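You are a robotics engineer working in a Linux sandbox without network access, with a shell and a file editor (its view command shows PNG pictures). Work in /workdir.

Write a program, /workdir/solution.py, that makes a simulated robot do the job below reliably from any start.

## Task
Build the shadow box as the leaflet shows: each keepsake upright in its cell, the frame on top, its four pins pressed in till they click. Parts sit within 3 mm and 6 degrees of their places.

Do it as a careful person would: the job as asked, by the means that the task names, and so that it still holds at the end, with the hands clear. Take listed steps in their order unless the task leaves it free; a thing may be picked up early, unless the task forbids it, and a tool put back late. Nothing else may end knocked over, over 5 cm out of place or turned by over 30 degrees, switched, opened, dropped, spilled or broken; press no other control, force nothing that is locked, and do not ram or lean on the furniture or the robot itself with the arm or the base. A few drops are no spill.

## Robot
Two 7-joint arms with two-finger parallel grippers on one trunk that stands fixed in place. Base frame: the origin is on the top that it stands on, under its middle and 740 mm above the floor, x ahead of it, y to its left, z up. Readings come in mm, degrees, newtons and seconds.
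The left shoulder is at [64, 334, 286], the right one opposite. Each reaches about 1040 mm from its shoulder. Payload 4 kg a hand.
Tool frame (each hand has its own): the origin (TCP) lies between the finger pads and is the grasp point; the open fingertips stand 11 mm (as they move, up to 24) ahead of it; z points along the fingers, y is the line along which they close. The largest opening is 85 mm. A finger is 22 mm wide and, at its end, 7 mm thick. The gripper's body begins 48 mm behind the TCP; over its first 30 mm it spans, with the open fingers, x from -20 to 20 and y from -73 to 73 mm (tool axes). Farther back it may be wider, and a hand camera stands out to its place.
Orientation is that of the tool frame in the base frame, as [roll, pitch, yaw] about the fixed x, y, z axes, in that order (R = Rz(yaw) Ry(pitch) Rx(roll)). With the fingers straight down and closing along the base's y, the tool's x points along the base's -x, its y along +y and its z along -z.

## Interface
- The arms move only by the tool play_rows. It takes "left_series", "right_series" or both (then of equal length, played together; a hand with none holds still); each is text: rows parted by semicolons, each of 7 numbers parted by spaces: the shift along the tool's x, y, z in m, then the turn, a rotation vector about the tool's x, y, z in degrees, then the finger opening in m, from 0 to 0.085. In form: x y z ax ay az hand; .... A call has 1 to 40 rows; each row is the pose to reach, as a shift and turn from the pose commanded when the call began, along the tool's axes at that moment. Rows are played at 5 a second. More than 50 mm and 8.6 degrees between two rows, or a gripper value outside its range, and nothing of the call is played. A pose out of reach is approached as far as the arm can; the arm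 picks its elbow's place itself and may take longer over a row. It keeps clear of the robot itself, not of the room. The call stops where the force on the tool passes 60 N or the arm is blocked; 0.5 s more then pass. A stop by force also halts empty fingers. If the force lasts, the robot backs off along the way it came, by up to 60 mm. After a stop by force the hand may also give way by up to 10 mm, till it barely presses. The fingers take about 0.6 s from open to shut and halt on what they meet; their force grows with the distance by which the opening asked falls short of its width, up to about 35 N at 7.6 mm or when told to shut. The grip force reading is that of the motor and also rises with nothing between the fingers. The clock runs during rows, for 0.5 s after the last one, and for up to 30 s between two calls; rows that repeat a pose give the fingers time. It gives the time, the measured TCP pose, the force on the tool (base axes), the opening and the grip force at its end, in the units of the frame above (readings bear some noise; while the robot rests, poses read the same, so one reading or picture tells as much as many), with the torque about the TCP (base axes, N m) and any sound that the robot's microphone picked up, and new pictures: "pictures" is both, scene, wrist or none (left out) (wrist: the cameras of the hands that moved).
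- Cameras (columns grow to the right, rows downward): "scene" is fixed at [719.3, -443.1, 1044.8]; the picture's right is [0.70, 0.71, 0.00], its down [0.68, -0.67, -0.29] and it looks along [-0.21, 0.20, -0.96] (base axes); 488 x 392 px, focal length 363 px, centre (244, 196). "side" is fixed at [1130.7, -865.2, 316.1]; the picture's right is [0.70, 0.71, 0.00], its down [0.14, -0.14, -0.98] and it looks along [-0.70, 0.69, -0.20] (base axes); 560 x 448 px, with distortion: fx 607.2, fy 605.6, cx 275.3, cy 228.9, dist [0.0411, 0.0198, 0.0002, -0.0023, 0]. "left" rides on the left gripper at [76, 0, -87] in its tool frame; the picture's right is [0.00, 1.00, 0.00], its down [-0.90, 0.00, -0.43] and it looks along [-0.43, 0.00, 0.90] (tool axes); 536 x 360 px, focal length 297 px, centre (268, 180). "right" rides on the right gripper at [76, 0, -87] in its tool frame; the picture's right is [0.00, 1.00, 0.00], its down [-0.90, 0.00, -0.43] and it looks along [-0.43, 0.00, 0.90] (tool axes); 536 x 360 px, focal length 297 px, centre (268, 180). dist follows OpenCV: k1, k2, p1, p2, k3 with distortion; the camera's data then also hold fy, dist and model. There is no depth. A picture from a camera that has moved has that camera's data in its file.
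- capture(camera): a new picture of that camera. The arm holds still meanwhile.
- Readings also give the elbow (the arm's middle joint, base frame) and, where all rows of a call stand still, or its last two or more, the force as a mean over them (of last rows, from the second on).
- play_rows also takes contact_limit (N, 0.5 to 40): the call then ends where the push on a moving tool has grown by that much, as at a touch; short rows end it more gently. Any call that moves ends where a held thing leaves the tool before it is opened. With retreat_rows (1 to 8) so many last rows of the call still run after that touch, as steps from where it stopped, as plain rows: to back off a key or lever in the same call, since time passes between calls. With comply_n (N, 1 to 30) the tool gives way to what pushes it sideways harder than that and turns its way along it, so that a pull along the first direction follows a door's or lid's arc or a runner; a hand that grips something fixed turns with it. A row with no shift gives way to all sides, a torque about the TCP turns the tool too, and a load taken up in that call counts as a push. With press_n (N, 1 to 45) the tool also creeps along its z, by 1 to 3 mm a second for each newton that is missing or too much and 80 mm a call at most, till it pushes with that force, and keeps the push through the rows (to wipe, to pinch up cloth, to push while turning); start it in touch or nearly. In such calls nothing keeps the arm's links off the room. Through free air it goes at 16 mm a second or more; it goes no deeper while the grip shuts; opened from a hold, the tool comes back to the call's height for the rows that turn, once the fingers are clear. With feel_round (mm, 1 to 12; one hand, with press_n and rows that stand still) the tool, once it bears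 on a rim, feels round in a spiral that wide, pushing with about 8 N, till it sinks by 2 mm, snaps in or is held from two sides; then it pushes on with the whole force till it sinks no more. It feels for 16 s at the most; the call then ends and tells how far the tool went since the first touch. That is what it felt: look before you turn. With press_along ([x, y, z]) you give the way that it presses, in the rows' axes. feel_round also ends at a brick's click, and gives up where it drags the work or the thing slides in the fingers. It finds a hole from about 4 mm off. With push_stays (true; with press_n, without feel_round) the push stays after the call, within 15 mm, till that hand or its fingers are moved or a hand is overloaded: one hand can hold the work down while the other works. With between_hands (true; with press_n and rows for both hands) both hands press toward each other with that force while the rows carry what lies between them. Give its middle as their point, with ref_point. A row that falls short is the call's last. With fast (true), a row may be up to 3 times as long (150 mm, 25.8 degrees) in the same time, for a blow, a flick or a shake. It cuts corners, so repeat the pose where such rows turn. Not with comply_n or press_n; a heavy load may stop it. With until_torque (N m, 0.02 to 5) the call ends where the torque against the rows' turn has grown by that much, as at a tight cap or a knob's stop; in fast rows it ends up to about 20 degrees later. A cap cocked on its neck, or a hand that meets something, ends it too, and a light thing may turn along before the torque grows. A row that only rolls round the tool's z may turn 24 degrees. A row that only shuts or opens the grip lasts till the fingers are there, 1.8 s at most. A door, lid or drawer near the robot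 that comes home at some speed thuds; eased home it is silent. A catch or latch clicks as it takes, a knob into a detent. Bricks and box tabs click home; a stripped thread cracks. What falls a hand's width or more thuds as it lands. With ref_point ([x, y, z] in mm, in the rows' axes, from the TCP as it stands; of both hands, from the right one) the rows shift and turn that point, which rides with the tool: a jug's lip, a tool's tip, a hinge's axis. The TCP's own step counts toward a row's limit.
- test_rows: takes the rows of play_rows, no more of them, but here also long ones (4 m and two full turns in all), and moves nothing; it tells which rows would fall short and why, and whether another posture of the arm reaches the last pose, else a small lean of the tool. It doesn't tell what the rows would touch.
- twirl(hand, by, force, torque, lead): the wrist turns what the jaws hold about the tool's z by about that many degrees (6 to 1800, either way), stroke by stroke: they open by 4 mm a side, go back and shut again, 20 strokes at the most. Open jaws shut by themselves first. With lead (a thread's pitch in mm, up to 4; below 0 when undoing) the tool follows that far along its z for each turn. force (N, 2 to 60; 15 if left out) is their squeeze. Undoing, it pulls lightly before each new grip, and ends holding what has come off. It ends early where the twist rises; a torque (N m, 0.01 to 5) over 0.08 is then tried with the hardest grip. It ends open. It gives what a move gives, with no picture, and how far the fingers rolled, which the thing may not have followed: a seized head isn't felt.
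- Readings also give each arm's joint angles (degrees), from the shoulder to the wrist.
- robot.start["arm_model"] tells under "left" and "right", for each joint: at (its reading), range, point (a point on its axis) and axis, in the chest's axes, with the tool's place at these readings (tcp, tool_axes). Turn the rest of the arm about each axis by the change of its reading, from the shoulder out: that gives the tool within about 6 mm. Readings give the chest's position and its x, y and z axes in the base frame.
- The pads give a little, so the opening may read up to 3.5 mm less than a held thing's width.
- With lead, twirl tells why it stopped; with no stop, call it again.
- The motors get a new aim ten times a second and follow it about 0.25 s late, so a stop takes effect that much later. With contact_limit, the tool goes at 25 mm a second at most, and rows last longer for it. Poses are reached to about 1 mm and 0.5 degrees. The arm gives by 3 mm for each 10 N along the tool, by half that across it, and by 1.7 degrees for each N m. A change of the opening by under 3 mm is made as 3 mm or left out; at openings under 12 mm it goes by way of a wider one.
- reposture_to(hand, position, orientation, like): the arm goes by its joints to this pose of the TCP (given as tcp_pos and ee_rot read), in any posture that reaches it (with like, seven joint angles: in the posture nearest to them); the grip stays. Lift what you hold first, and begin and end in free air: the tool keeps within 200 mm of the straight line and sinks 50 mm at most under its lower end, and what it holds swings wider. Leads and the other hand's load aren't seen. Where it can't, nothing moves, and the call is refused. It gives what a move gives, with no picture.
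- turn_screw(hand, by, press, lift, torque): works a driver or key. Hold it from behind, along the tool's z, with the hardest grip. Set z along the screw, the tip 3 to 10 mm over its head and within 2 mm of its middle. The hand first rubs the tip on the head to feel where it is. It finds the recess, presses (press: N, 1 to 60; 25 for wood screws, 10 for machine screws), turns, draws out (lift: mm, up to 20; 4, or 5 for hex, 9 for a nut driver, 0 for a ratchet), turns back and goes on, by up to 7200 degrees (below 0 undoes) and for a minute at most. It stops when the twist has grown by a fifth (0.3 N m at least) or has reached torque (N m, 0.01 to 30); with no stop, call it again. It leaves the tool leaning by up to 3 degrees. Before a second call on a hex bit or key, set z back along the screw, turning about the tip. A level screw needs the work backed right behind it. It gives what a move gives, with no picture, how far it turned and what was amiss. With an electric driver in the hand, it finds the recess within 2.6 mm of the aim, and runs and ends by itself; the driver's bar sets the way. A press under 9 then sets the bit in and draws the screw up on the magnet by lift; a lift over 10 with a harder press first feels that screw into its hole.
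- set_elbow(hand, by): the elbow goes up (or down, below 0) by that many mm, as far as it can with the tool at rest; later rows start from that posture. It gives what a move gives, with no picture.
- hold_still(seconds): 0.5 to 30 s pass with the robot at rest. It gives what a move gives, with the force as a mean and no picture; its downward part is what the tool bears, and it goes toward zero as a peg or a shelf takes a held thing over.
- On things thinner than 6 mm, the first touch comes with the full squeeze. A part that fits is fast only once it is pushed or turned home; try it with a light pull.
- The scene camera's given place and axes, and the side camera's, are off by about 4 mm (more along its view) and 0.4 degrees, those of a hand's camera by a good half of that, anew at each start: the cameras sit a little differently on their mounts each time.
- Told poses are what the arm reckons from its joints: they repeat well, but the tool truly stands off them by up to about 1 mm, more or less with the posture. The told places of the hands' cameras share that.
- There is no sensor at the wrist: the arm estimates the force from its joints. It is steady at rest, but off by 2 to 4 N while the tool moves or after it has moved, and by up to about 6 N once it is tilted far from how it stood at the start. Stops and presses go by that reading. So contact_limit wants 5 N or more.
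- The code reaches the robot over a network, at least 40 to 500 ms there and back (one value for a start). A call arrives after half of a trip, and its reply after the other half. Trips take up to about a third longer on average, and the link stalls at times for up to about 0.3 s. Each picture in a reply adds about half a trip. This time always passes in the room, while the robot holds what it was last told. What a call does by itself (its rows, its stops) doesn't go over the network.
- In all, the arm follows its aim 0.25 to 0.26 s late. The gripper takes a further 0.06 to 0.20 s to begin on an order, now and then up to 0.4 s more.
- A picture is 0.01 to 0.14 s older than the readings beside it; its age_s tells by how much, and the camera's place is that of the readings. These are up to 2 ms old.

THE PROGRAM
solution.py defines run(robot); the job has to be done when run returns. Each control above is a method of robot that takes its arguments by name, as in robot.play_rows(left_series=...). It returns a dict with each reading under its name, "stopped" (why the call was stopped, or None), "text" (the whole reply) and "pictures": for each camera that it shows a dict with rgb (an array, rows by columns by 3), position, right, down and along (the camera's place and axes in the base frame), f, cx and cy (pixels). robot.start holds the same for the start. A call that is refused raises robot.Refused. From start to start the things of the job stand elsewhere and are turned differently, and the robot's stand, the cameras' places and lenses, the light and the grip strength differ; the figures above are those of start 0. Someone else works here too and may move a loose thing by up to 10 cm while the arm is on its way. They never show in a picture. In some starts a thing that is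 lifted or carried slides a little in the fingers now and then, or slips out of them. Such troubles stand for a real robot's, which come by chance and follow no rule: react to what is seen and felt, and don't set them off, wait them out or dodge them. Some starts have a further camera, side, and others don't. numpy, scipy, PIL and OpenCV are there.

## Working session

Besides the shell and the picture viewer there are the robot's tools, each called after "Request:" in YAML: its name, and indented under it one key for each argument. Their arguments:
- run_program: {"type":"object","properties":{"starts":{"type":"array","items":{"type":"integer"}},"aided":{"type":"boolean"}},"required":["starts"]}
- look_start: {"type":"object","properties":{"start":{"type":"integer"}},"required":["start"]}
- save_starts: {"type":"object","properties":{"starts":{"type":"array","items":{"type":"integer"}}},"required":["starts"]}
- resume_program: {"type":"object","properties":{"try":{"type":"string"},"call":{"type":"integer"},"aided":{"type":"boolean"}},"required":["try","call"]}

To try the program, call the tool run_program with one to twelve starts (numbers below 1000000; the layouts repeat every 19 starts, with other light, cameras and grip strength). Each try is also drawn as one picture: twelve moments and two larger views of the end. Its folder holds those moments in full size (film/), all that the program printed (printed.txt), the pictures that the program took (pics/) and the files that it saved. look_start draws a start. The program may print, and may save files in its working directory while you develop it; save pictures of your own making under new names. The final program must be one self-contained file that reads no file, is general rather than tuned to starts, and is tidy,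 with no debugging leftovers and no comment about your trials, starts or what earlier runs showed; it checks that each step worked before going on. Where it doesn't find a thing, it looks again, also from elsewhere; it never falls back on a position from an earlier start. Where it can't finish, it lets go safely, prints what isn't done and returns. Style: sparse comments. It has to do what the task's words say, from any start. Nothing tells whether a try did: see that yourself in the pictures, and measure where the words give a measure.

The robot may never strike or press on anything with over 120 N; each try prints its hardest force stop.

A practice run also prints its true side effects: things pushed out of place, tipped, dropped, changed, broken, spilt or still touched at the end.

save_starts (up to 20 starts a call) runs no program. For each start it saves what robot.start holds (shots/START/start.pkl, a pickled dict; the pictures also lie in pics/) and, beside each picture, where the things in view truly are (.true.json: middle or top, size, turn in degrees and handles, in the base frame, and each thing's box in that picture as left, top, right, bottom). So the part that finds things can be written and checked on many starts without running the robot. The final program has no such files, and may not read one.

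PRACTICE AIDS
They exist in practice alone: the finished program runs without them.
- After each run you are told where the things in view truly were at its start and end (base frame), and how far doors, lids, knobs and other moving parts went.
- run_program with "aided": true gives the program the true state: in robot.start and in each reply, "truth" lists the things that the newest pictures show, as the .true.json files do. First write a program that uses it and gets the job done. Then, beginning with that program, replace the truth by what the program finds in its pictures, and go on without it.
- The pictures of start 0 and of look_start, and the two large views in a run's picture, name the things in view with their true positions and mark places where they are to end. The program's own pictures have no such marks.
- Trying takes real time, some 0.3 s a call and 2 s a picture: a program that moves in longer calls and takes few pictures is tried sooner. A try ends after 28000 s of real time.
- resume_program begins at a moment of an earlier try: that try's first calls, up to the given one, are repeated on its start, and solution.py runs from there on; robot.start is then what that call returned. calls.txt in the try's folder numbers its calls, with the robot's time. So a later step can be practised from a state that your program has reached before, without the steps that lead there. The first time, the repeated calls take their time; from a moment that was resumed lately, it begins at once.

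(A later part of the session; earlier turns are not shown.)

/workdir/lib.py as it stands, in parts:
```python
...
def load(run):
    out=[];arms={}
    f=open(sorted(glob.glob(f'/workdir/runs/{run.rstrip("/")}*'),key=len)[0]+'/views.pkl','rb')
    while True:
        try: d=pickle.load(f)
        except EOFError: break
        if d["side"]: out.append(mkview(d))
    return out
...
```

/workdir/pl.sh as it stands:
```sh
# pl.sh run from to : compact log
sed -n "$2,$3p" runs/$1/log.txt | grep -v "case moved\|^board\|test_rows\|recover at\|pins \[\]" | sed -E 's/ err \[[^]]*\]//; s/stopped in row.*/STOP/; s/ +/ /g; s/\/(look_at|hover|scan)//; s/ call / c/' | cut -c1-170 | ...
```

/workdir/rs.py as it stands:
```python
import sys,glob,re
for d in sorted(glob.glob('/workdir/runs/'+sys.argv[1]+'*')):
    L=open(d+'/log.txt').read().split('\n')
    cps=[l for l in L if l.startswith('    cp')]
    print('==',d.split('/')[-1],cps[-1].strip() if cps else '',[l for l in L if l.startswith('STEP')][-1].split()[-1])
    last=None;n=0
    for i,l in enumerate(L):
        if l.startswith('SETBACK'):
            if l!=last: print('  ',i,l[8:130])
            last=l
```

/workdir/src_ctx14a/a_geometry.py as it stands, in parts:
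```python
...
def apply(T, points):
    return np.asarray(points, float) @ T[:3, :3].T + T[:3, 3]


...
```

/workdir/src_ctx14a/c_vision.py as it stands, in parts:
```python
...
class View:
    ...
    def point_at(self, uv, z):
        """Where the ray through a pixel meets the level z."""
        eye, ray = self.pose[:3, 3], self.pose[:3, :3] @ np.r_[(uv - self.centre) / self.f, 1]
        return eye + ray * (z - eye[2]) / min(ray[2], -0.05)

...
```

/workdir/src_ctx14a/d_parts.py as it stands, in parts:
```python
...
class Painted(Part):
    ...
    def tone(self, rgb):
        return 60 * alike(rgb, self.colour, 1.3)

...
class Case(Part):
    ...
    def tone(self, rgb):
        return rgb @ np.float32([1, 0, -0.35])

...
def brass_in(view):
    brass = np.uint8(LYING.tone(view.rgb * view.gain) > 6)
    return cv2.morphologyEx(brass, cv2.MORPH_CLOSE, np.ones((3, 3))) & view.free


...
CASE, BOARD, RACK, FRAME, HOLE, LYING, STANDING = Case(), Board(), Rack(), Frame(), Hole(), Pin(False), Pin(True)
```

```bash
cd /workdir; python3 rs.py 090; n=$(grep -n "STEP the star" runs/090_start111/log.txt | head -1 | cut -d: -f1); ./pl.sh 090_start111 $n $((n+110))
```

```text
== 090_start103 cp 1 call 593 1532.80
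   438 a pin it is no longer where it was 
   490 a pin it was not gripped 
   515 a pin it is no longer where it was 
== 090_start104 cp 0 call 627 1020.70
   165 the compass it is no longer where it was 
== 090_start106 cp 0 call 672 1156.60
== 090_start107 cp 0 call 631 1188.60
== 090_start108 cp 0 call 652 1112.40
== 090_start109 cp 0 call 697 1050.00
   292 the frame it is no longer where it was 
== 090_start110 cp 0 call 662 1050.80
== 090_start111 cp 13 call 192 796.60
   168 the star it was not gripped 
   213 the star it is no longer where it was 
   249 the star it was not gripped 
   293 the star it is no longer where it was 
== 090_start112 cp 0 call 694 1127.20
   88 a short divider it slipped out of the fingers 
   260 the photo it does not go into its cell 
   304 the spool it slipped out of the fingers 
== 090_start113 cp 0 call 720 1240.50
   411 a pin something is in the way of the fingers 
== 090_start114 cp 0 call 660 1055.50
== 090_start115 cp 0 call 648 1015.50
STEP the star 357.00
 located [404.2 -75.6 8. 19.6 1.2] 0.74
 #38 work_loose r c196 #39 see_tile r c199 seen [403.6 -76. 12.4 19. 7.8] 0.90
 pull 16.0 at [406.3 -81.3 28.1] F [-15.6 -1.8 6.1] w 53.90 
 pull 26.7 at [407. -80. 27.8] F [-28.7 1.4 12.4] w 53.90 
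 pull 18.0 at [414. -83.7 27.9] F [-17.7 -6.2 8.3] w 54.50 
 #40 see_tile r c217 seen [410.7 -72.8 12.4 24.1 15.4] 0.68
 pull 14.9 at [413.7 -78.6 28. ] F [-14.5 -2.4 7.3] w 54.50 
 pull 26.2 at [414.6 -77.4 27.3] F [-27.6 -1.5 10.5] w 54.50 
 pull 17.0 at [422. -80.2 27.9] F [-16.5 -5.6 9.6] w 54.50 
 #41 see_tile r c229 seen [419.1 -73.7 13.7 29. 13.4] 0.88
 pull 16.5 at [422.4 -79.5 28.3] F [-16.6 -6.5 6.8] w 53.90 
 pull 27.4 at [423.3 -78.2 27.8] F [-29. -2.5 10. ] w 53.90 
 pull -1.6 at [441.7 -78.3 29. ] F [ 2.2 -0.8 3.3] w 49.60 
 laid at [ 368.8 -144. 29.5] F [ 0.5 -1. 0.8] w 48.10 
 located None 0
 #42 look_at_case r c249 located [ 398.8 -286.1 9. 92. 0.4] 0.01
 #43 locate r c252 located [ 364.1 -138.8 7.8 28.5 0.3] 0.46
 plan right 1.02 0.00 28.50
 #44 see_tile r c255 seen [ 363.5 -133.6 -2.8 25.5 14.9] 0.56
 gripped at [ 365.1 -136.5 41.1] F [-0.5 -2.8 -0.7] w 26.40 
SETBACK the star it was not gripped 
STEP the star 493.40
 located None 0
 #45 look_at_case r c265 located [ 398.9 -285.7 9. 91.7 0.2] 0.01
 #46 locate r c268 located [ 369.6 -135.9 7.7 28.3 0.4] 0.48
 plan right 1.02 0.00 28.50
 #47 see_tile r c272 seen [ 368.9 -143.3 -1.6 30.4 11.5] 0.66
 gripped at [ 364.5 -134.8 40.6] F [ 2.1 -0.7 0.8] w 26.40 
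SETBACK the star it was not gripped 
STEP the star 521.70
 located None 0
 elbow right [-13.9 47.3 -36.2 72.8 11.8 71.1 102.1]
 #48 look_at_case r c283 located [ 398.2 -286.5 9.1 91.6 0.4] 0.02
 #49 locate r c287 located [ 364.4 -138.4 7.6 28. 0.4] 0.49
 plan right 2.30 1.00 28.50
 #50 see_tile r c291 seen [ 362.2 -129. -1.6 27.8 6.4] 0.75
 gripped at [ 369.5 -143.2 39.6] F [ 0.4 -1.4 0.9] w 26.40 
SETBACK the star it was not gripped 
STEP the star 553.90
 located None 0
 #51 look_at_case r c301 located [ 398.7 -285.6 9. 91.9 0.1] 0.01
 #52 locate r c304 located [ 369.9 -135.7 7.6 28.1 0.4] 0.49
 #53 bring_near r c307 relay 4.02 1.09 [[354.0, -212.0, 8.0], [320.0, -190.0, 8.0], [322.0, -236.0, 8.0], [259.0, -267.0, 8.0]]
 plan right 2.02 1.00 28.50
 #54 see_tile r c310 seen [ 365.9 -138.6 5.3 -152.6 22.1] 0.42
SETBACK the star it is no longer where it was 
STEP the star 577.60
 located None 0
 #55 look_at_case r c314 located [ 398.5 -285.9 9. 92. 0.1] 0.01
 #56 locate r c317 located [ 370. -135.7 7.5 28.1 0.5] 0.29
 #57 locate r c320 located [ 370. -135.7 7.5 28.1 0.5] 0.29
 #58 locate l c326 located [ 370. -137.6 8.1 27.9 0.7] 0.32
 #59 locate r c332 located [ 370. -137.6 8.1 27.9 0.7] 0.32
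 #60 locate l c338 located [ 370.1 -142.4 9.4 -61.2 0.5] 0.47
 #61 bring_near r c344 relay 5.32 1.09 [[354.0, -212.0, 8.0], [320.0, -190.0, 8.0], [321.0, -236.0, 8.0], [261.0, -265.0, 8.0]]
 plan right 1.09 0.00 28.50
 #62 see_tile r c347 seen [ 359.6 -140.8 -16.4 118.4 1.9] 0.54
 plan right 1.10 0.00 28.50
 #63 see_tile r c350 seen [ 365.5 -138.7 7.8 28.9 8.7] 0.52
 plan left 2.82 1.00 27.10
 #64 see_tile l c357 seen [ 364.9 -139.5 7.8 29.3 9.1] 0.52
 gripped at [ 366. -137.2 41.3] F [-0.4 -1. 0.2] w 26.70 
 laid at [ 354.1 -210.8 41.5] F [-0.2 -1.3 1. ] w 26.70 
 plan right 1.43 0.00 28.50
 #65 see_tile r c375 seen [ 355.4 -206.7 -3.2 -1.1 15.6] 0.52
```

```bash
cd /workdir; rm -f v/a.png; python3 t8.py 3 090_start111:39,41,43,44,47,50,54,64,65; n=$(grep -n "STEP the star" runs/090_start111/log.txt | head -1 | cut -d: -f1); ./pl.sh 090_start111 $((n+110)) $((n+200)); sed -n 440,487p src/d_parts.py
```

```text
 seen [ 355.4 -206.7 -3.2 -1.1 15.6] 0.52
 gripped at [ 355.5 -210. 40.8] F [-0.8 0.3 0.5] w 26.40 
SETBACK the star it was not gripped 
STEP the star 729.20
 located None 0
 #66 look_at_case r c385 located [ 352.5 -210.6 8.5 -1.4 0.3] 0.91
 #67 bring_near r c389 relay 6.11 1.11 [[396.0, -107.0, 8.0], [377.0, -143.0, 8.0], [356.0, -106.0, 8.0], [289.0, -237.0, 8.0]]
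 plan right 1.11 0.00 28.50
 #68 see_tile r c393 seen [ 356.1 -218. -3.5 -0.1 13.3] 0.51
 gripped at [ 356.2 -207.3 41. ] F [-1. -0.4 -0.2] w 26.70 
SETBACK the star it was not gripped 
STEP the star 761.50
 located None 0
 #69 look_at_case r c403 located [ 352.6 -210.8 8.8 178.5 0.1] 0.80
 #70 bring_near r c407 relay 7.25 1.25 [[396.0, -107.0, 8.0], [377.0, -143.0, 8.0], [355.0, -108.0, 8.0], [289.0, -235.0, 8.0]]
 plan right 2.02 1.00 28.50
 #71 see_tile r c411 seen [ 356.9 -222.8 -1.6 -2.3 6.1] 0.76
 plan right 2.02 1.00 28.50
 #72 see_tile r c414 seen [ 356.5 -223.5 -2.1 -1.6 5.9] 0.73
 gripped at [ 357.3 -200.1 40.1] F [-1. 0.7 0.6] w 26.10 
SETBACK the star it was not gripped 
STEP the star 796.60
 located None 0
 #73 look_at_case r c424 located [ 353.4 -211. 8.7 -1.8 0.3] 0.58
 #74 bring_near r c428 relay 8.18 1.18 [[396.0, -107.0, 8.0], [377.0, -143.0, 8.0], [356.0, -109.0, 8.0], [292.0, -186.0, 8.0]]
 plan right 2.08 1.00 28.50
 #75 see_tile r c432 seen [ 355. -212.2 11.5 -2.5 3.1] 0.42
SETBACK the star it is no longer where it was 
        guess = max((lying(low, heading) for heading in range(0, 360, 15)), key=lambda T: LYING.overlap(view, brass, T))
        ways, fits = [("lying", LYING, guess), ("upended", LYING, upended(low))], []
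        if abs(level(high) - BAR_TOP) < 1:
            ways.append(("standing", STANDING, shift(*high[:2], BAR_TOP)))
        for stance, pin, T in ways:
            fit = Fit(pin, [view], T, [.3, 3, 3, 10, 1, .1] if stance == "lying" else [3, 3, .3, .1, .1, .1], (4, 3, 2, 2))
            fit.stance, fit.part = stance, pin
            fit.score = pin.overlap(view, brass, fit.pose) - 0.06 * (stance == "upended")
            fits.append(fit)
        found.append(max(fits, key=lambda f: f.score))
    return sorted((fit for fit in found if fit.score > 0.4), key=lambda f: -f.score)


def star_point(k):
    a = np.radians(90 + 72 * k + np.array([-25, 0, 25]))
    return np.c_[np.cos(a), np.sin(a)] * [[8], [15], [8]]


WHITE, RED, BLACK = (185, 172, 158), (135, 32, 28), (22, 19, 17)
TILES = [
    Tile("lighthouse", (34, 48, 90), 19.5, [(0, 0, -8, 19, 1), (90, 0, -0.3, 39.5, 4)], [(-9.5, -20), (9.5, -20), (7.7, 10), (0, 19.5), (-7.7, 10)],
         [(WHITE, 18.5, rectangle(8, 6, 0, -16.5)), (RED, 18, rectangle(8, 6, 0, -9.5)),
          (WHITE, 17.3, rectangle(8, 6, 0, -2.4)), (RED, 16.7, rectangle(8, 6, 0, 5)),
          (BLACK, 14, rectangle(5, 6, 0, 13))], squeeze=1.6),
    Tile("star", (84, 51, 94), 15.5, [(0, 0, 3, 28.5, 7), (90, 0, 1.4, 27.1, 7)], [star_point(k)[1] for k in range(5)],
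         [((205, 160, 40), 15.5, star_point(k)) for k in range(5)], squeeze=2.2),
    Tile("boat", (31, 79, 72), 16.5, [(0, 0, -6, 25.6, 8), (90, -1.5, 0.4, 33.3, 8)], [(-9, -16.3), (9, -16.3), (12.8, -8), (-2.8, 17), (-12.8, -8)],
         [(WHITE, 16.5, [(-10, -8), (11, -8), (-2.8, 17)]), ((58, 35, 23), 16.5, rectangle(18, 8, 0, -12))]),
    Compass("compass", (31, 29, 26), 14.5, [(0, 0, 0, 26, 6), (90, 0, 2.5, 31, 3.5)], np.vstack([disc(13), rectangle(6, 5, 0, 15.5)]),
         [((205, 192, 165), 14.5, rectangle(4, 9, -6, 0)), ((205, 192, 165), 14.5, rectangle(4, 9, 6, 0)),
          ((150, 28, 24), 14.5, [(-2.8, 0.3), (2.8, 0.3), (0, 8)]), ((105, 63, 7), 10, rectangle(5, 5, 0, 15.7)),
          ((32, 40, 62), 14.5, [(2.8, -0.3), (-2.8, -0.3), (0, -8)])]),
    Tile("heart", (195, 103, 116), 16.5, [(0, 0, 3, 26, 8), (90, 0, -1, 26, 8)],
         [(0, -14), (13, 2), (12, 9), (7, 12), (-7, 12), (-12, 9), (-13, 2)],
         [((165, 42, 38), 16.5, polygon) for polygon in (disc(3, 9, 8), disc(3, -9, 8), [(0, -14), (4, -8), (-4, -8)])]),
    Tile("bottle", (161, 122, 29), 18.5, [(0, 0, -4, 18, 1), (90, 0, -0.5, 39, 4)], [(-9, -20), (9, -20), (9, 4), (4.3, 19), (-4.3, 19), (-9, 4)],
         [((42, 76, 46), 17, rectangle(10, 20, 0, -8)), ((131, 88, 47), 13, rectangle(6, 4.5, 0, 16.5)),
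          ((42, 76, 46), 17, rectangle(10, 5, 0, -16))]),
    Tile("house", (42, 73, 30), 17.5, [(0, 0, 1, 26, 8), (90, 0, 0.3, 30.7, 8)], [(-10, -15), (10, -15), (13, 3), (0, 15.7), (-13, 3)],
         [(RED, 17.5, [(-13, 3), (13, 3), (0, 15.7)]), (WHITE, 17.5, rectangle(20, 7, 0, -0.5)),
          ((40, 56, 106), 17.5, rectangle(5.5, 11, 0, -9.5))]),
    Tile("photo", (142, 59, 21), 15.5, [(90, 0, 0, 24, 7), (0, 0, 0, 38, 7)], rectangle(38, 24),
         [((50, 78, 40), 15.5, rectangle(34, 4, 0, -8.7)), ((85, 112, 140), 15.5, rectangle(18, 4.5, 7, 8)),
          ((58, 60, 66), 15.5, rectangle(22, 5, 0, -4.5))]),
    Spool("spool", (190, 172, 158), 21.5, [(0, 0, 0, 24, 1), (90, 0, 0, 24, 1)], disc(12),
          [((205, 172, 123), 21.5, disc(4.5, x, y)) for x, y in disc(7, sides=4)], squeeze=2.),
]
CASE, BOARD, RACK, FRAME, HOLE, LYING, STANDING = Case(), Board(), Rack(), Frame(), Hole(), Pin(False), Pin(True)
```

View /workdir/v/a.png

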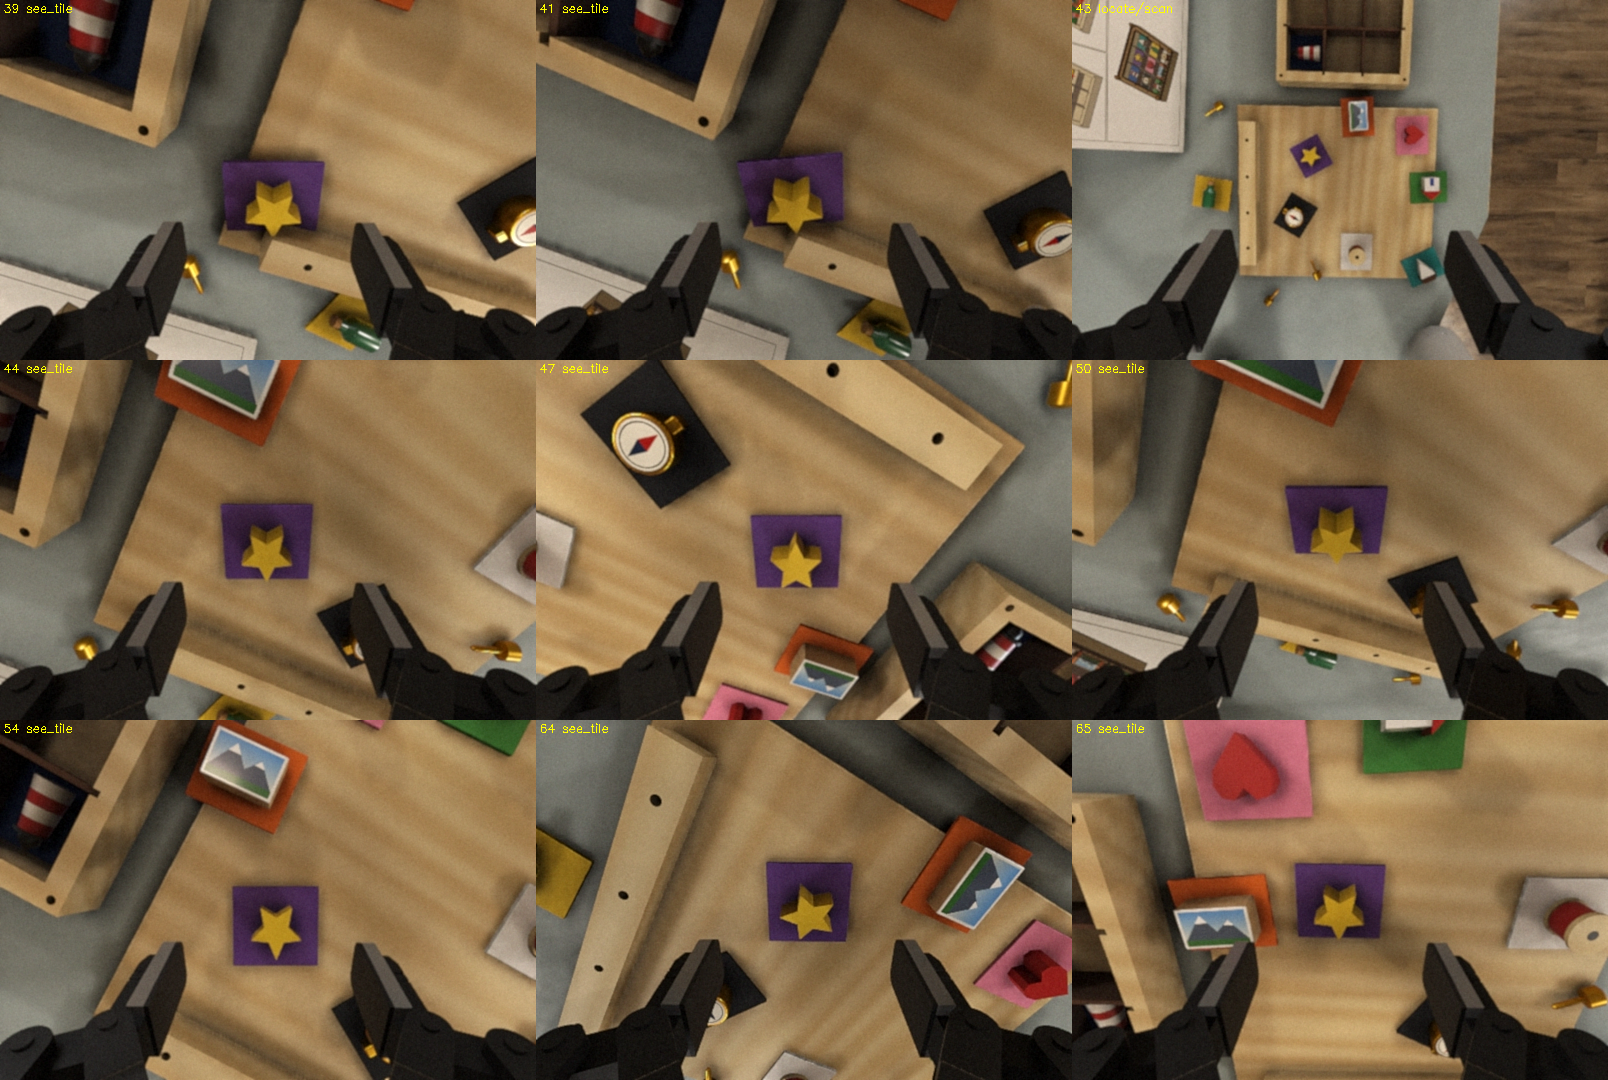

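```bash
cd /workdir; for d in runs/0[5-9]*; do if grep -q " pull " $d/log.txt 2>/dev/null; then echo -n "$d: "; grep -A1 " pull " $d/log.txt | grep "pull\|laid" | sed -E 's/ at \[.*\] w / w/; s/ +/ /g' | awk '{printf "%s %s %s|", $1,$2,$3}' | sed 's/pull //g' | cut -c1-330; echo; fi; done
```

```text
runs/084_start73: 14.5 w54.00|28.1 w54.00|17.0 w54.00|14.0 w54.00|26.3 w54.00|17.0 w54.40|15.4 w54.00|27.8 w54.00|21.2 w56.00|3.9 w52.80|laid w52.80 |

runs/085_start92: 11.7 w54.10|24.9 w54.10|16.2 w54.40|13.6 w54.10|25.6 w54.10|17.3 w54.10|13.0 w54.40|25.3 w54.40|24.9 w54.40|

runs/090_start111: 16.0 w53.90|26.7 w53.90|18.0 w54.50|14.9 w54.50|26.2 w54.50|17.0 w54.50|16.5 w53.90|27.4 w53.90|-1.6 w49.60|laid w48.10 |
```

```bash
cd /workdir; n=$(grep -n "cp 1 " runs/090_start103/log.txt | head -1 | cut -d: -f1); ./pl.sh 090_start103 $n $((n+130))
```

```text
 cp 1 c593
STEP a pin 1072.90
 plan right 7.68 0.00 13
 #87 look_at_pin r c598 close []
 #88 pin_views r c603 #89 pin_views r c606 #90 pin_views l c612 #91 pin_views l c615 #92 pin_views r c621 #93 pin_views r c624 #94 look_at_case r c626pins [('lying', 510.0, -145.0, 43.0, 159, 0.59)]
 plan right 0.82 0.00 13
 #95 look_at_pin r c629 close [('lying', 510.7, -139.6, 42.5, 164, 0.6)]
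 plan right 0.82 0.00 13
 #96 take_pin r c632 two views [ 1.14 0.03 -0.15 0.62 -5.45 -0. ] 0.00
SETBACK a pin it is no longer where it was 
STEP a pin 1142.50
 #97 pin_views r c637 #98 pin_views r c640 #99 pin_views l c646 #100 pin_views l c649 #101 pin_views r c655 #102 pin_views r c658 #103 look_at_case r c660pins [('lying', 515.0, -141.0, 43.0, 90, 0.59)]
 plan right 0.82 0.00 13
 #104 look_at_pin r c663 close [('lying', 511.2, -139.5, 42.6, 164, 0.59)]
 plan right 3.82 0.00 13
 #105 take_pin r c666 two views [-0.07 -0.19 0.02 -2.83 -2.8 0. ] 0.00
SETBACK a pin it is no longer where it was 
STEP a pin 1197.40
 #106 pin_views r c671 #107 pin_views r c674 #108 pin_views l c680 #109 pin_views l c683 #110 pin_views r c689 #111 pin_views r c692 #112 look_at_case r c694pins [('lying', 515.0, -141.0, 43.0, 92, 0.59)]
 plan right 0.82 0.00 13
 #113 look_at_pin r c697 close [('lying', 511.4, -139.5, 42.7, 165, 0.61)]
 plan right 6.57 2.00 13.00
 elbow right [ -2.7 51.1 -38.4 76.1 18.9 73.3 110.5]
 #114 take_pin r c703 two views [ 0.65 0.14 0.25 -0.62 1.63 -0. ] 0.47
 gripped at [ 524.7 -143.4 62.6] F [-0.9 2.8 2. ] w 4.50 
SETBACK a pin it was not gripped 
STEP a pin 1263.40
 #115 pin_views r c713 #116 pin_views r c716 #117 pin_views l c722 #118 pin_views l c725 #119 pin_views r c731 #120 pin_views r c734 #121 look_at_case r c736pins [('lying', 515.0, -141.0, 43.0, 92, 0.57)]
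 plan right 0.81 0.00 13
 #122 look_at_pin r c739 close [('lying', 511.5, -139.5, 42.9, 164, 0.61)]
 plan right 6.81 0.00 13
 #123 take_pin r c742 two views [-0.56 -0.01 0.12 -3.01 0.16 0. ] 0.00
SETBACK a pin it is no longer where it was 
STEP a pin 1323.40
 #124 pin_views r c747 #125 pin_views r c750 #126 pin_views l c756 #127 pin_views l c759 #128 pin_views r c765 #129 pin_views r c768 #130 look_at_case r c770pins [('lying', 514.0, -141.0, 43.0, 89, 0.56)]
 plan right 0.82 0.00 13
 #131 look_at_pin r c773 close [('lying', 511.3, -139.5, 42.9, 165, 0.6)]
 plan left 7.50 2.00 13.00
 #132 take_pin l c780 two views [-0.01 1.05 0.63 -2.58 -2.88 -0. ] 0.31
SETBACK a pin it is no longer where it was 
```

```bash
cd /workdir; rm -f v/a.png; n=$(grep -n "cp 4 " runs/090_start103/log.txt | head -1 | cut -d: -f1); ./pl.sh 090_start103 $n $((n+75)) | grep "pins\|close\|STEP\|gripped\|laid"; python3 t8.py 3 090_start103:87,88,89,90,91,92,93,94,95; sed -n 375,440p src/d_parts.py
```

```text
STEP a pin 686.80
 #68 pin_views r c381pins [('lying', 192.0, -162.0, 14.0, 3, 0.71), ('lying', 83.0, -77.0, 6.0, -68, 0.56), ('lying', 342.0, -35.0, 14.0, 177, 0.49), ('lying', 449.0, 73.0, 7.0, -176, 0.41)]
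 #69 look_at_pin l c387 close [('lying', 192.3, -160.2, 14.2, 3, 0.88)]
 gripped at [ 186.2 -160.9 32.4] F [-0.1 1.4 2.3] w 12.80 
 laid at [ 310.7 -215.1 32.9] F [0.5 0.4 3. ] w 12.80 
 #71 look_at_pin r c409 close [('lying', 304.9, -217.6, 14.4, -180, 0.9)]
 gripped at [ 319.7 -217.3 34.5] F [-0.2 2.2 4.4] w 12.80 
STEP a pin 820.90
 #75 look_at_pin l c465 close [('lying', 82.1, -76.2, 6.0, -72, 0.79)]
 gripped at [ 83.7 -79. 26.6] F [-0.2 -0.8 2.3] w 12.80 
 laid at [ 301.2 -215.9 34.5] F [-0.5 0. 3.7] w 12.80 
 #77 look_at_pin r c486 close [('lying', 306.4, -215.3, 14.4, -180, 0.9)]
        cv2.fillConvexPoly(near, view.hull(T[:3, 3] + prism(disc(20), -6, 6)), 1)
        return (drawn & brass).sum() / max(((drawn & view.free) | (near & brass)).sum(), 1)


def heading_of(pin):
    return np.degrees(np.arctan2(-pin[1, 2], -pin[0, 2]))


def lying(point, heading):
    """Pose of a pin with the middle of its head at the point and its tip toward the heading; x is up."""
    return flat(*point, heading) @ turn(y=-90) @ shift(z=-5.5)


def upended(point):
    return shift(*point) @ turn(180) @ shift(z=-5.5)


def pin_grasp(pin, place, lean, width, cost):
    """The fingertips just over a place on the ground, where the pin has this pose."""
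    tips = raised(place, 0.4 + 8 * abs(np.sin(np.radians(lean))))
    return Grasp(inv(pin) @ tips @ pointing(0, lean) @ shift(z=-fingertip(width)), width, cost)


def grasps_round(pin, leans):
    return [pin_grasp(pin, turn(z=yaw), lean, 13, abs(lean) / 15) for yaw, lean in product(range(0, 360, 30), leans)]


def grasps_to_insert():
    """Of a lying pin, leaning toward its tip."""
    return [pin_grasp(lying((0, 0, 6.5), 0), shift(along), -22, 13, abs(along) / 3) for along in (0, -2, 2, 4)]


def grasps_to_shift(yaws):
    """Of a lying pin, at these yaws to it and square to it. A pin taken askew turns as the fingers shut."""
    pin, grasps = lying((0, 0, 6.5), 0), []
    for yaw, quarter in product([0, 25, -25, *yaws], range(0, 360, 90)):
        span = apply(turn(z=-yaw - quarter) @ pin, np.vstack(LYING.bodies))[:, 1]
        width, askew = np.ptp(span), min(3, abs(wrap(yaw, 90)) / 8)
        for aside, lean in product((0, 3, -3, 6, -6) + (8, -8) * int(width < 24), range(-30, 31, 10)):
            place = turn(z=yaw + quarter) @ shift(aside, span.min() + width / 2)
            grasps.append(pin_grasp(pin, place, lean, width, (width - 13) / 6 + askew + abs(aside) / 4 + abs(lean) / 10))
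    return grasps


def on_leaflet(point):
    return point[0] > 330 and point[1] > 70


def brass_in(view):
    brass = np.uint8(LYING.tone(view.rgb * view.gain) > 6)
    return cv2.morphologyEx(brass, cv2.MORPH_CLOSE, np.ones((3, 3))) & view.free


def pins_in(view, box, level):
    """Fits of the pins that show in the box, the best first; level gives the height of what is under a point."""
    brass = brass_in(view)
    depth = cv2.distanceTransform(brass, cv2.DIST_L2, 5)
    blobs, count = label(brass)
    found = []
    for row, column in maximum_position(cv2.GaussianBlur(depth, (0, 0), 1.5), blobs, range(1, count + 1)):
        uv = np.array([column, row])
        low, high = view.point_at(uv, level(view.point_at(uv, 12)) + 6.5), view.point_at(uv, BAR_TOP + 6)
        radius = depth[row, column] * apply(inv(view.pose), low)[2] / view.f
        if not (2.8 < radius < 11 and box[0] < low[0] < box[1] and box[2] < low[1] < box[3]) or on_leaflet(low):
            continue
        guess = max((lying(low, heading) for heading in range(0, 360, 15)), key=lambda T: LYING.overlap(view, brass, T))
```

View /workdir/v/a.png

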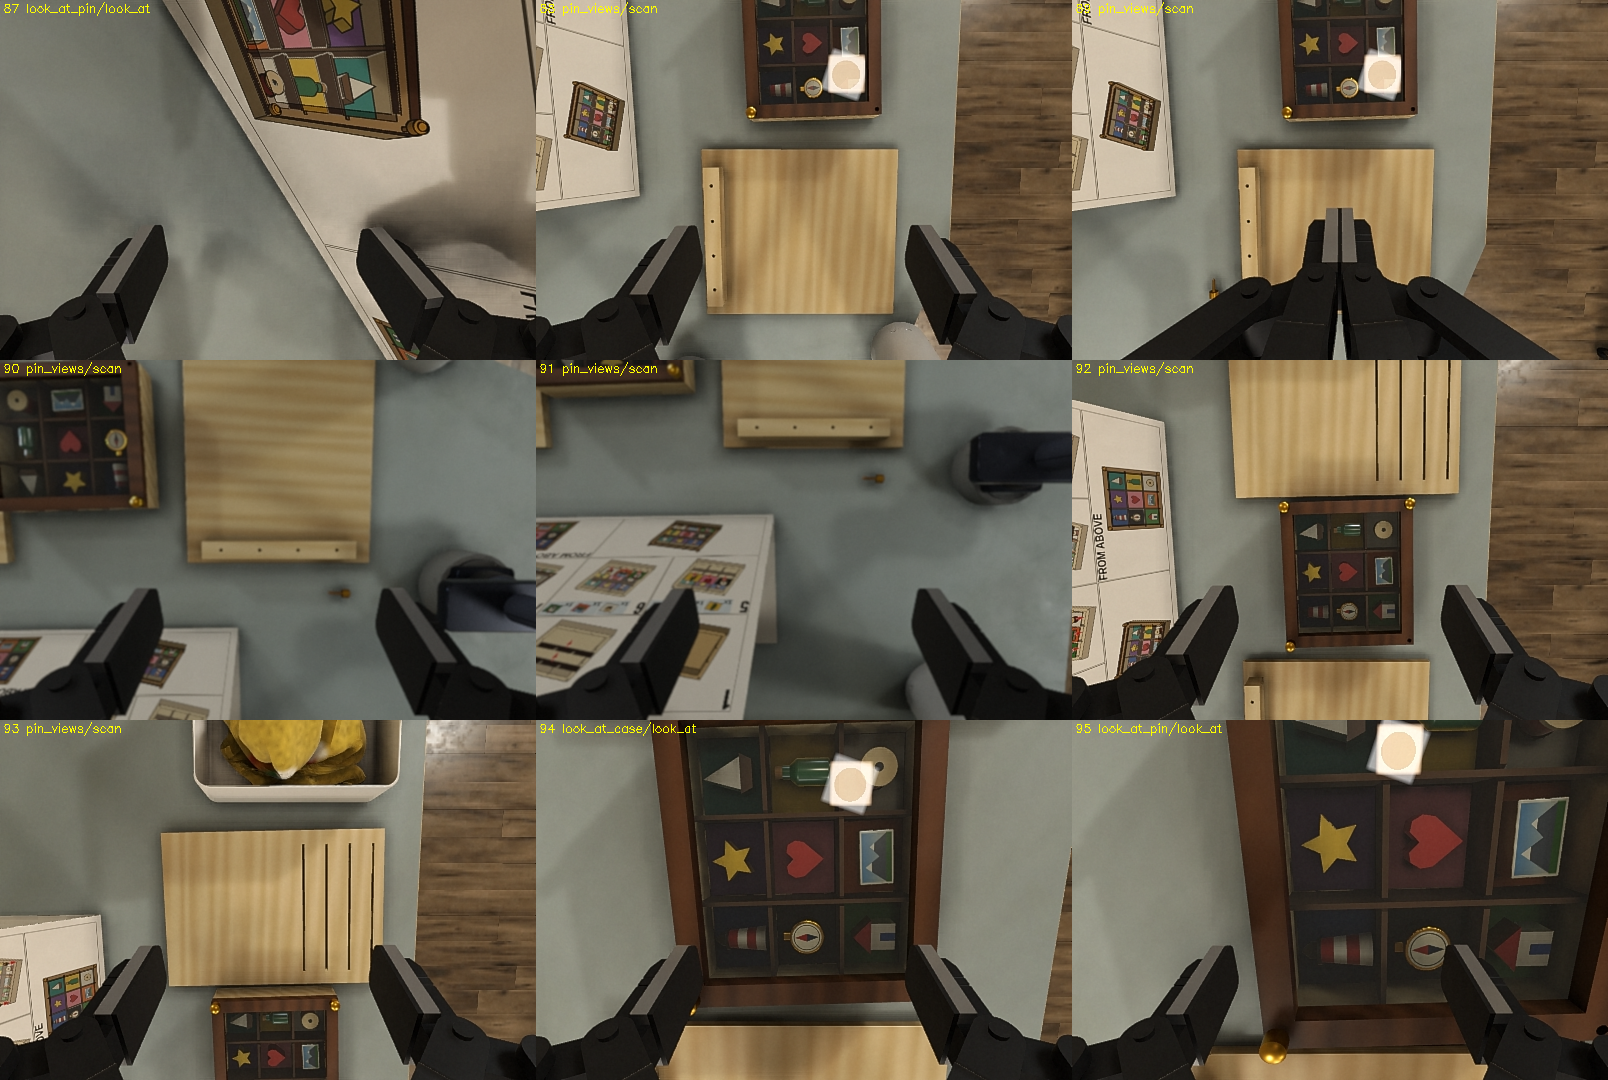

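```bash
cd /workdir; sed -n 340,376p src/d_parts.py; cat lib.py; cat > t41.py <<'EOF'
from lib import *
vs=load('090_start103')
ims=[]
for k,(u,v_) in ((89,(141,290)),(90,(341,233)),(91,(341,118))):
    v=vs[k]
    print(k, v.gain, v.point_at(np.array([u,v_]),6))
    rgb=v.rgb*v.gain
    print(np.round(v.rgb[v_,u-10:u+12:2]).astype(int).tolist())
    print(np.round(LYING.tone(rgb)[v_-6:v_+7:2,u-12:u+12:2]).astype(int))
    print(np.round(LYING.tone(v.rgb)[v_-6:v_+7:2,u-12:u+12:2]).astype(int))
    b=brass_in(v); d=cv2.distanceTransform(b, cv2.DIST_L2, 5); print(d[v_-8:v_+8,u-10:u+10].max()*apply(inv(v.pose), v.point_at(np.array([u,v_]),6))[2]/v.f)
EOF
python3 t41.py
```

```text
    colour = Frame.colour

    def outline(self, eye, reach):
        return edges_of(disc(2.65), 0, 9, -1)


def lathed(*rings):
    return np.vstack([lifted(disc(radius, sides=20), z) for radius, z in rings])


class Pin(Part):
    """Origin under the middle of the head, z toward its dome. Of a standing pin only the head shows."""
    contrast, give = 5., [.7, .4, .5, 1, 2, .1]
    slides = [shift(0.8 * s, 0, 18 + 0.6 * s) @ turn(y=a) @ shift(z=-18) for s, a in product((0, -4, 4), (0, -12, 12))]
    head = lathed((6.5, 0), (6.5, 9.5), (5.2, 11), (2.5, 12))
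    shaft = lathed((1.9, 0), (1.9, -16), (1.3, -18), (0.5, -19))

    def __init__(self, standing):
        self.standing = standing
        self.bodies = [self.head] if standing else [self.head, self.shaft]

    def outline(self, eye, reach):
        head = silhouette(self.head, eye, 1.5)
        if self.standing:
            return head
        return np.vstack([beside(head, self.shaft, eye), beside(silhouette(self.shaft, eye, 0.8), self.head, eye)])

    def tone(self, rgb):
        return np.minimum(0.55 * rgb[..., 1] - rgb[..., 2], 18)

    def overlap(self, view, brass, T):
        """How well the pin at this pose covers the brass that shows round it."""
        drawn, near = np.zeros((2, *brass.shape), np.uint8)
        for body in self.bodies:
            cv2.fillConvexPoly(drawn, np.int32(16 * cv2.convexHull(np.float32(view.project(apply(T, body))))), 1, shift=4)
        cv2.fillConvexPoly(near, view.hull(T[:3, 3] + prism(disc(20), -6, 6)), 1)
        return (drawn & brass).sum() / max(((drawn & view.free) | (near & brass)).sum(), 1)
import glob,pickle,types
for _p in sorted(glob.glob('/workdir/src/*.py'))+['/workdir/dev.py']: exec(compile(open(_p).read(),_p,'exec'))
from mont import mont
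def load(run):
    out=[];arms={}
    f=open(sorted(glob.glob(f'/workdir/runs/{run.rstrip("/")}*'),key=len)[0]+'/views.pkl','rb')
    while True:
        try: d=pickle.load(f)
        except EOFError: break
        if d["side"]: out.append(mkview(d))
    return out
def mkview(d):
    T=d['told']; h,w=d['rgb'].shape[:2]
    a=d['side'] and types.SimpleNamespace(side=d['side'],mount=d['mount'],correction=d['corr'],width=d['width'],gain=d.get('gain',np.ones(3,np.float32)),load=[])
    v=View(dict(rgb=d['rgb'],f=d['f'],cx=w/2,cy=h/2,position=T[:3,3],right=T[:3,0],down=T[:3,1],along=T[:3,2]),a); v.name=d['name']; v.d=d
    return v
def show(v,fits=(),s=2,mask=False,crop=None):
    im=cv2.resize(v.rgb.clip(0,255).astype(np.uint8)[...,::-1].copy(),None,fx=s,fy=s,interpolation=cv2.INTER_CUBIC).copy()
    if mask:
        m=cv2.resize(v.free,None,fx=s,fy=s,interpolation=0); cv2.drawContours(im,cv2.findContours(m,cv2.RETR_LIST,1)[0],-1,(255,0,255),1)
    for f in fits:
        for m in f.marks:
            if m.view is v and len(m.points):
                e=m.errors(f.pose)[0]
                for p,ee,ss in zip(v.project(apply(f.pose,m.points)),e,m.strength):
                    cv2.circle(im,tuple(int(x) for x in (p+.5)*s),1,(0,255,0) if abs(ee)<.8 and ss>.5 else (0,0,255),-1)
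    if crop is not None: im=im[int(crop[1]*s):int(crop[3]*s),int(crop[0]*s):int(crop[2]*s)].copy()
    cv2.putText(im,str(getattr(v,'name','')),(3,12),0,0.4,(0,255,255),1)
    return im
import json
def truth(i):
    seen={}
    for f in glob.glob(f'/workdir/shots/{i%19}/pics/*.true.json'):
        for t in json.load(open(f))['things']: seen[t['name']]=t
    return seen
89 [1.02 1.01 1.03] [159.99  11.09   6.  ]
[[138, 139, 126], [123, 124, 112], [117, 117, 106], [107, 105, 92], [54, 41, 19], [111, 79, 35], [45, 24, 0], [31, 22, 5], [62, 61, 52], [74, 75, 67], [103, 103, 94]]
[[-55 -51 -47 -42 -41 -31   7 -14 -29 -30 -34 -41]
 [-54 -51 -49 -42 -40 -33   7 -11 -29 -28 -34 -39]
 [-55 -52 -48 -43 -37 -34  10  -7 -24 -25 -28 -37]
 [-55 -53 -47 -44 -37   3   8  13   7 -20 -27 -40]
 [-55 -53 -48 -47  -6  15  16  14  -5 -16 -28  -6]
 [-53 -53 -48 -48  -5  18  18  18   4  -6  -8  -7]
 [-53 -52 -51 -50  -6  18  18  17   7  -8  -8  -8]]
[[-52 -48 -45 -39 -38 -29   8 -12 -27 -28 -32 -38]
 [-50 -48 -46 -39 -38 -31   8 -10 -27 -26 -32 -37]
 [-52 -49 -45 -40 -35 -32  10  -6 -23 -24 -26 -35]
 [-51 -50 -44 -42 -34   4   8  13   7 -18 -26 -37]
 [-52 -49 -45 -44  -5  15  15  14  -4 -15 -26  -6]
 [-50 -50 -45 -46  -4  18  18  18   5  -5  -8  -7]
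 [-50 -49 -48 -47  -5  18  18  18   7  -8  -8  -7]]
0.0
90 [1.39 1.32 1.32] [160.34  11.39   6.  ]
[[69, 55, 38], [65, 51, 34], [63, 49, 32], [63, 48, 30], [62, 46, 27], [61, 41, 15], [79, 54, 13], [89, 60, 12], [88, 59, 13], [80, 62, 32], [81, 80, 69]]
[[-40 -39 -36 -35 -32 -32 -31 -32 -35 -39 -42 -46]
 [-39 -37 -31 -30 -31 -28 -21  -9  -7 -12 -29 -43]
 [-23 -18 -18 -15 -17 -15   2  18  18  18  -9 -38]
 [-20 -10  -8  -7  -5  -2  10  18  18  18   3 -33]
 [-35 -30 -25 -21 -22 -18  -1  14  18  18  -6 -37]
 [-40 -37 -33 -32 -33 -31 -23 -13 -11 -12 -30 -45]
 [-42 -39 -38 -35 -36 -35 -38 -38 -39 -40 -44 -46]]
[[-31 -30 -28 -27 -24 -24 -23 -24 -26 -30 -32 -35]
 [-30 -28 -24 -23 -23 -22 -16  -7  -5 -10 -22 -33]
 [-18 -14 -14 -12 -13 -12   2  13  18  14  -7 -29]
 [-15  -8  -6  -5  -4  -2   8  17  18  18   2 -25]
 [-26 -23 -19 -16 -17 -14  -1  11  15  15  -5 -28]
 [-31 -28 -26 -25 -25 -24 -18 -10  -8  -9 -23 -34]
 [-32 -30 -29 -27 -27 -27 -29 -29 -30 -31 -33 -35]]
5.025617903444298
91 [1.39 1.32 1.32] [157.44  11.     6.  ]
[[58, 46, 29], [58, 46, 30], [57, 44, 28], [59, 46, 28], [60, 43, 20], [76, 52, 15], [85, 57, 11], [85, 58, 12], [80, 62, 34], [88, 86, 76], [89, 93, 88]]
[[-41 -39 -38 -36 -36 -39 -39 -39 -43 -46 -47 -48]
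 [-39 -36 -35 -34 -33 -28 -18 -15 -19 -32 -45 -48]
 [-26 -26 -27 -24 -22 -10   9  17  15  -8 -41 -48]
 [ -8  -5  -6  -5  -3   5  18  18  18   0 -38 -48]
 [-27 -25 -21 -23 -20  -2  14  18  18  -8 -40 -46]
 [-36 -33 -29 -29 -27 -18  -7  -3  -6 -29 -44 -46]
 [-37 -33 -32 -30 -29 -31 -32 -35 -38 -44 -46 -46]]
[[-31 -30 -29 -28 -28 -30 -30 -30 -33 -35 -36 -37]
 [-30 -28 -27 -26 -25 -21 -14 -11 -15 -25 -34 -36]
 [-20 -20 -20 -18 -17  -8   7  13  11  -6 -31 -36]
 [ -6  -4  -5  -4  -3   4  14  18  18   0 -29 -37]
 [-21 -19 -16 -18 -15  -1  11  18  14  -6 -30 -35]
 [-27 -25 -22 -22 -20 -14  -5  -2  -4 -22 -34 -35]
 [-28 -25 -24 -23 -22 -24 -24 -26 -29 -34 -35 -35]]
4.528552437243806
```

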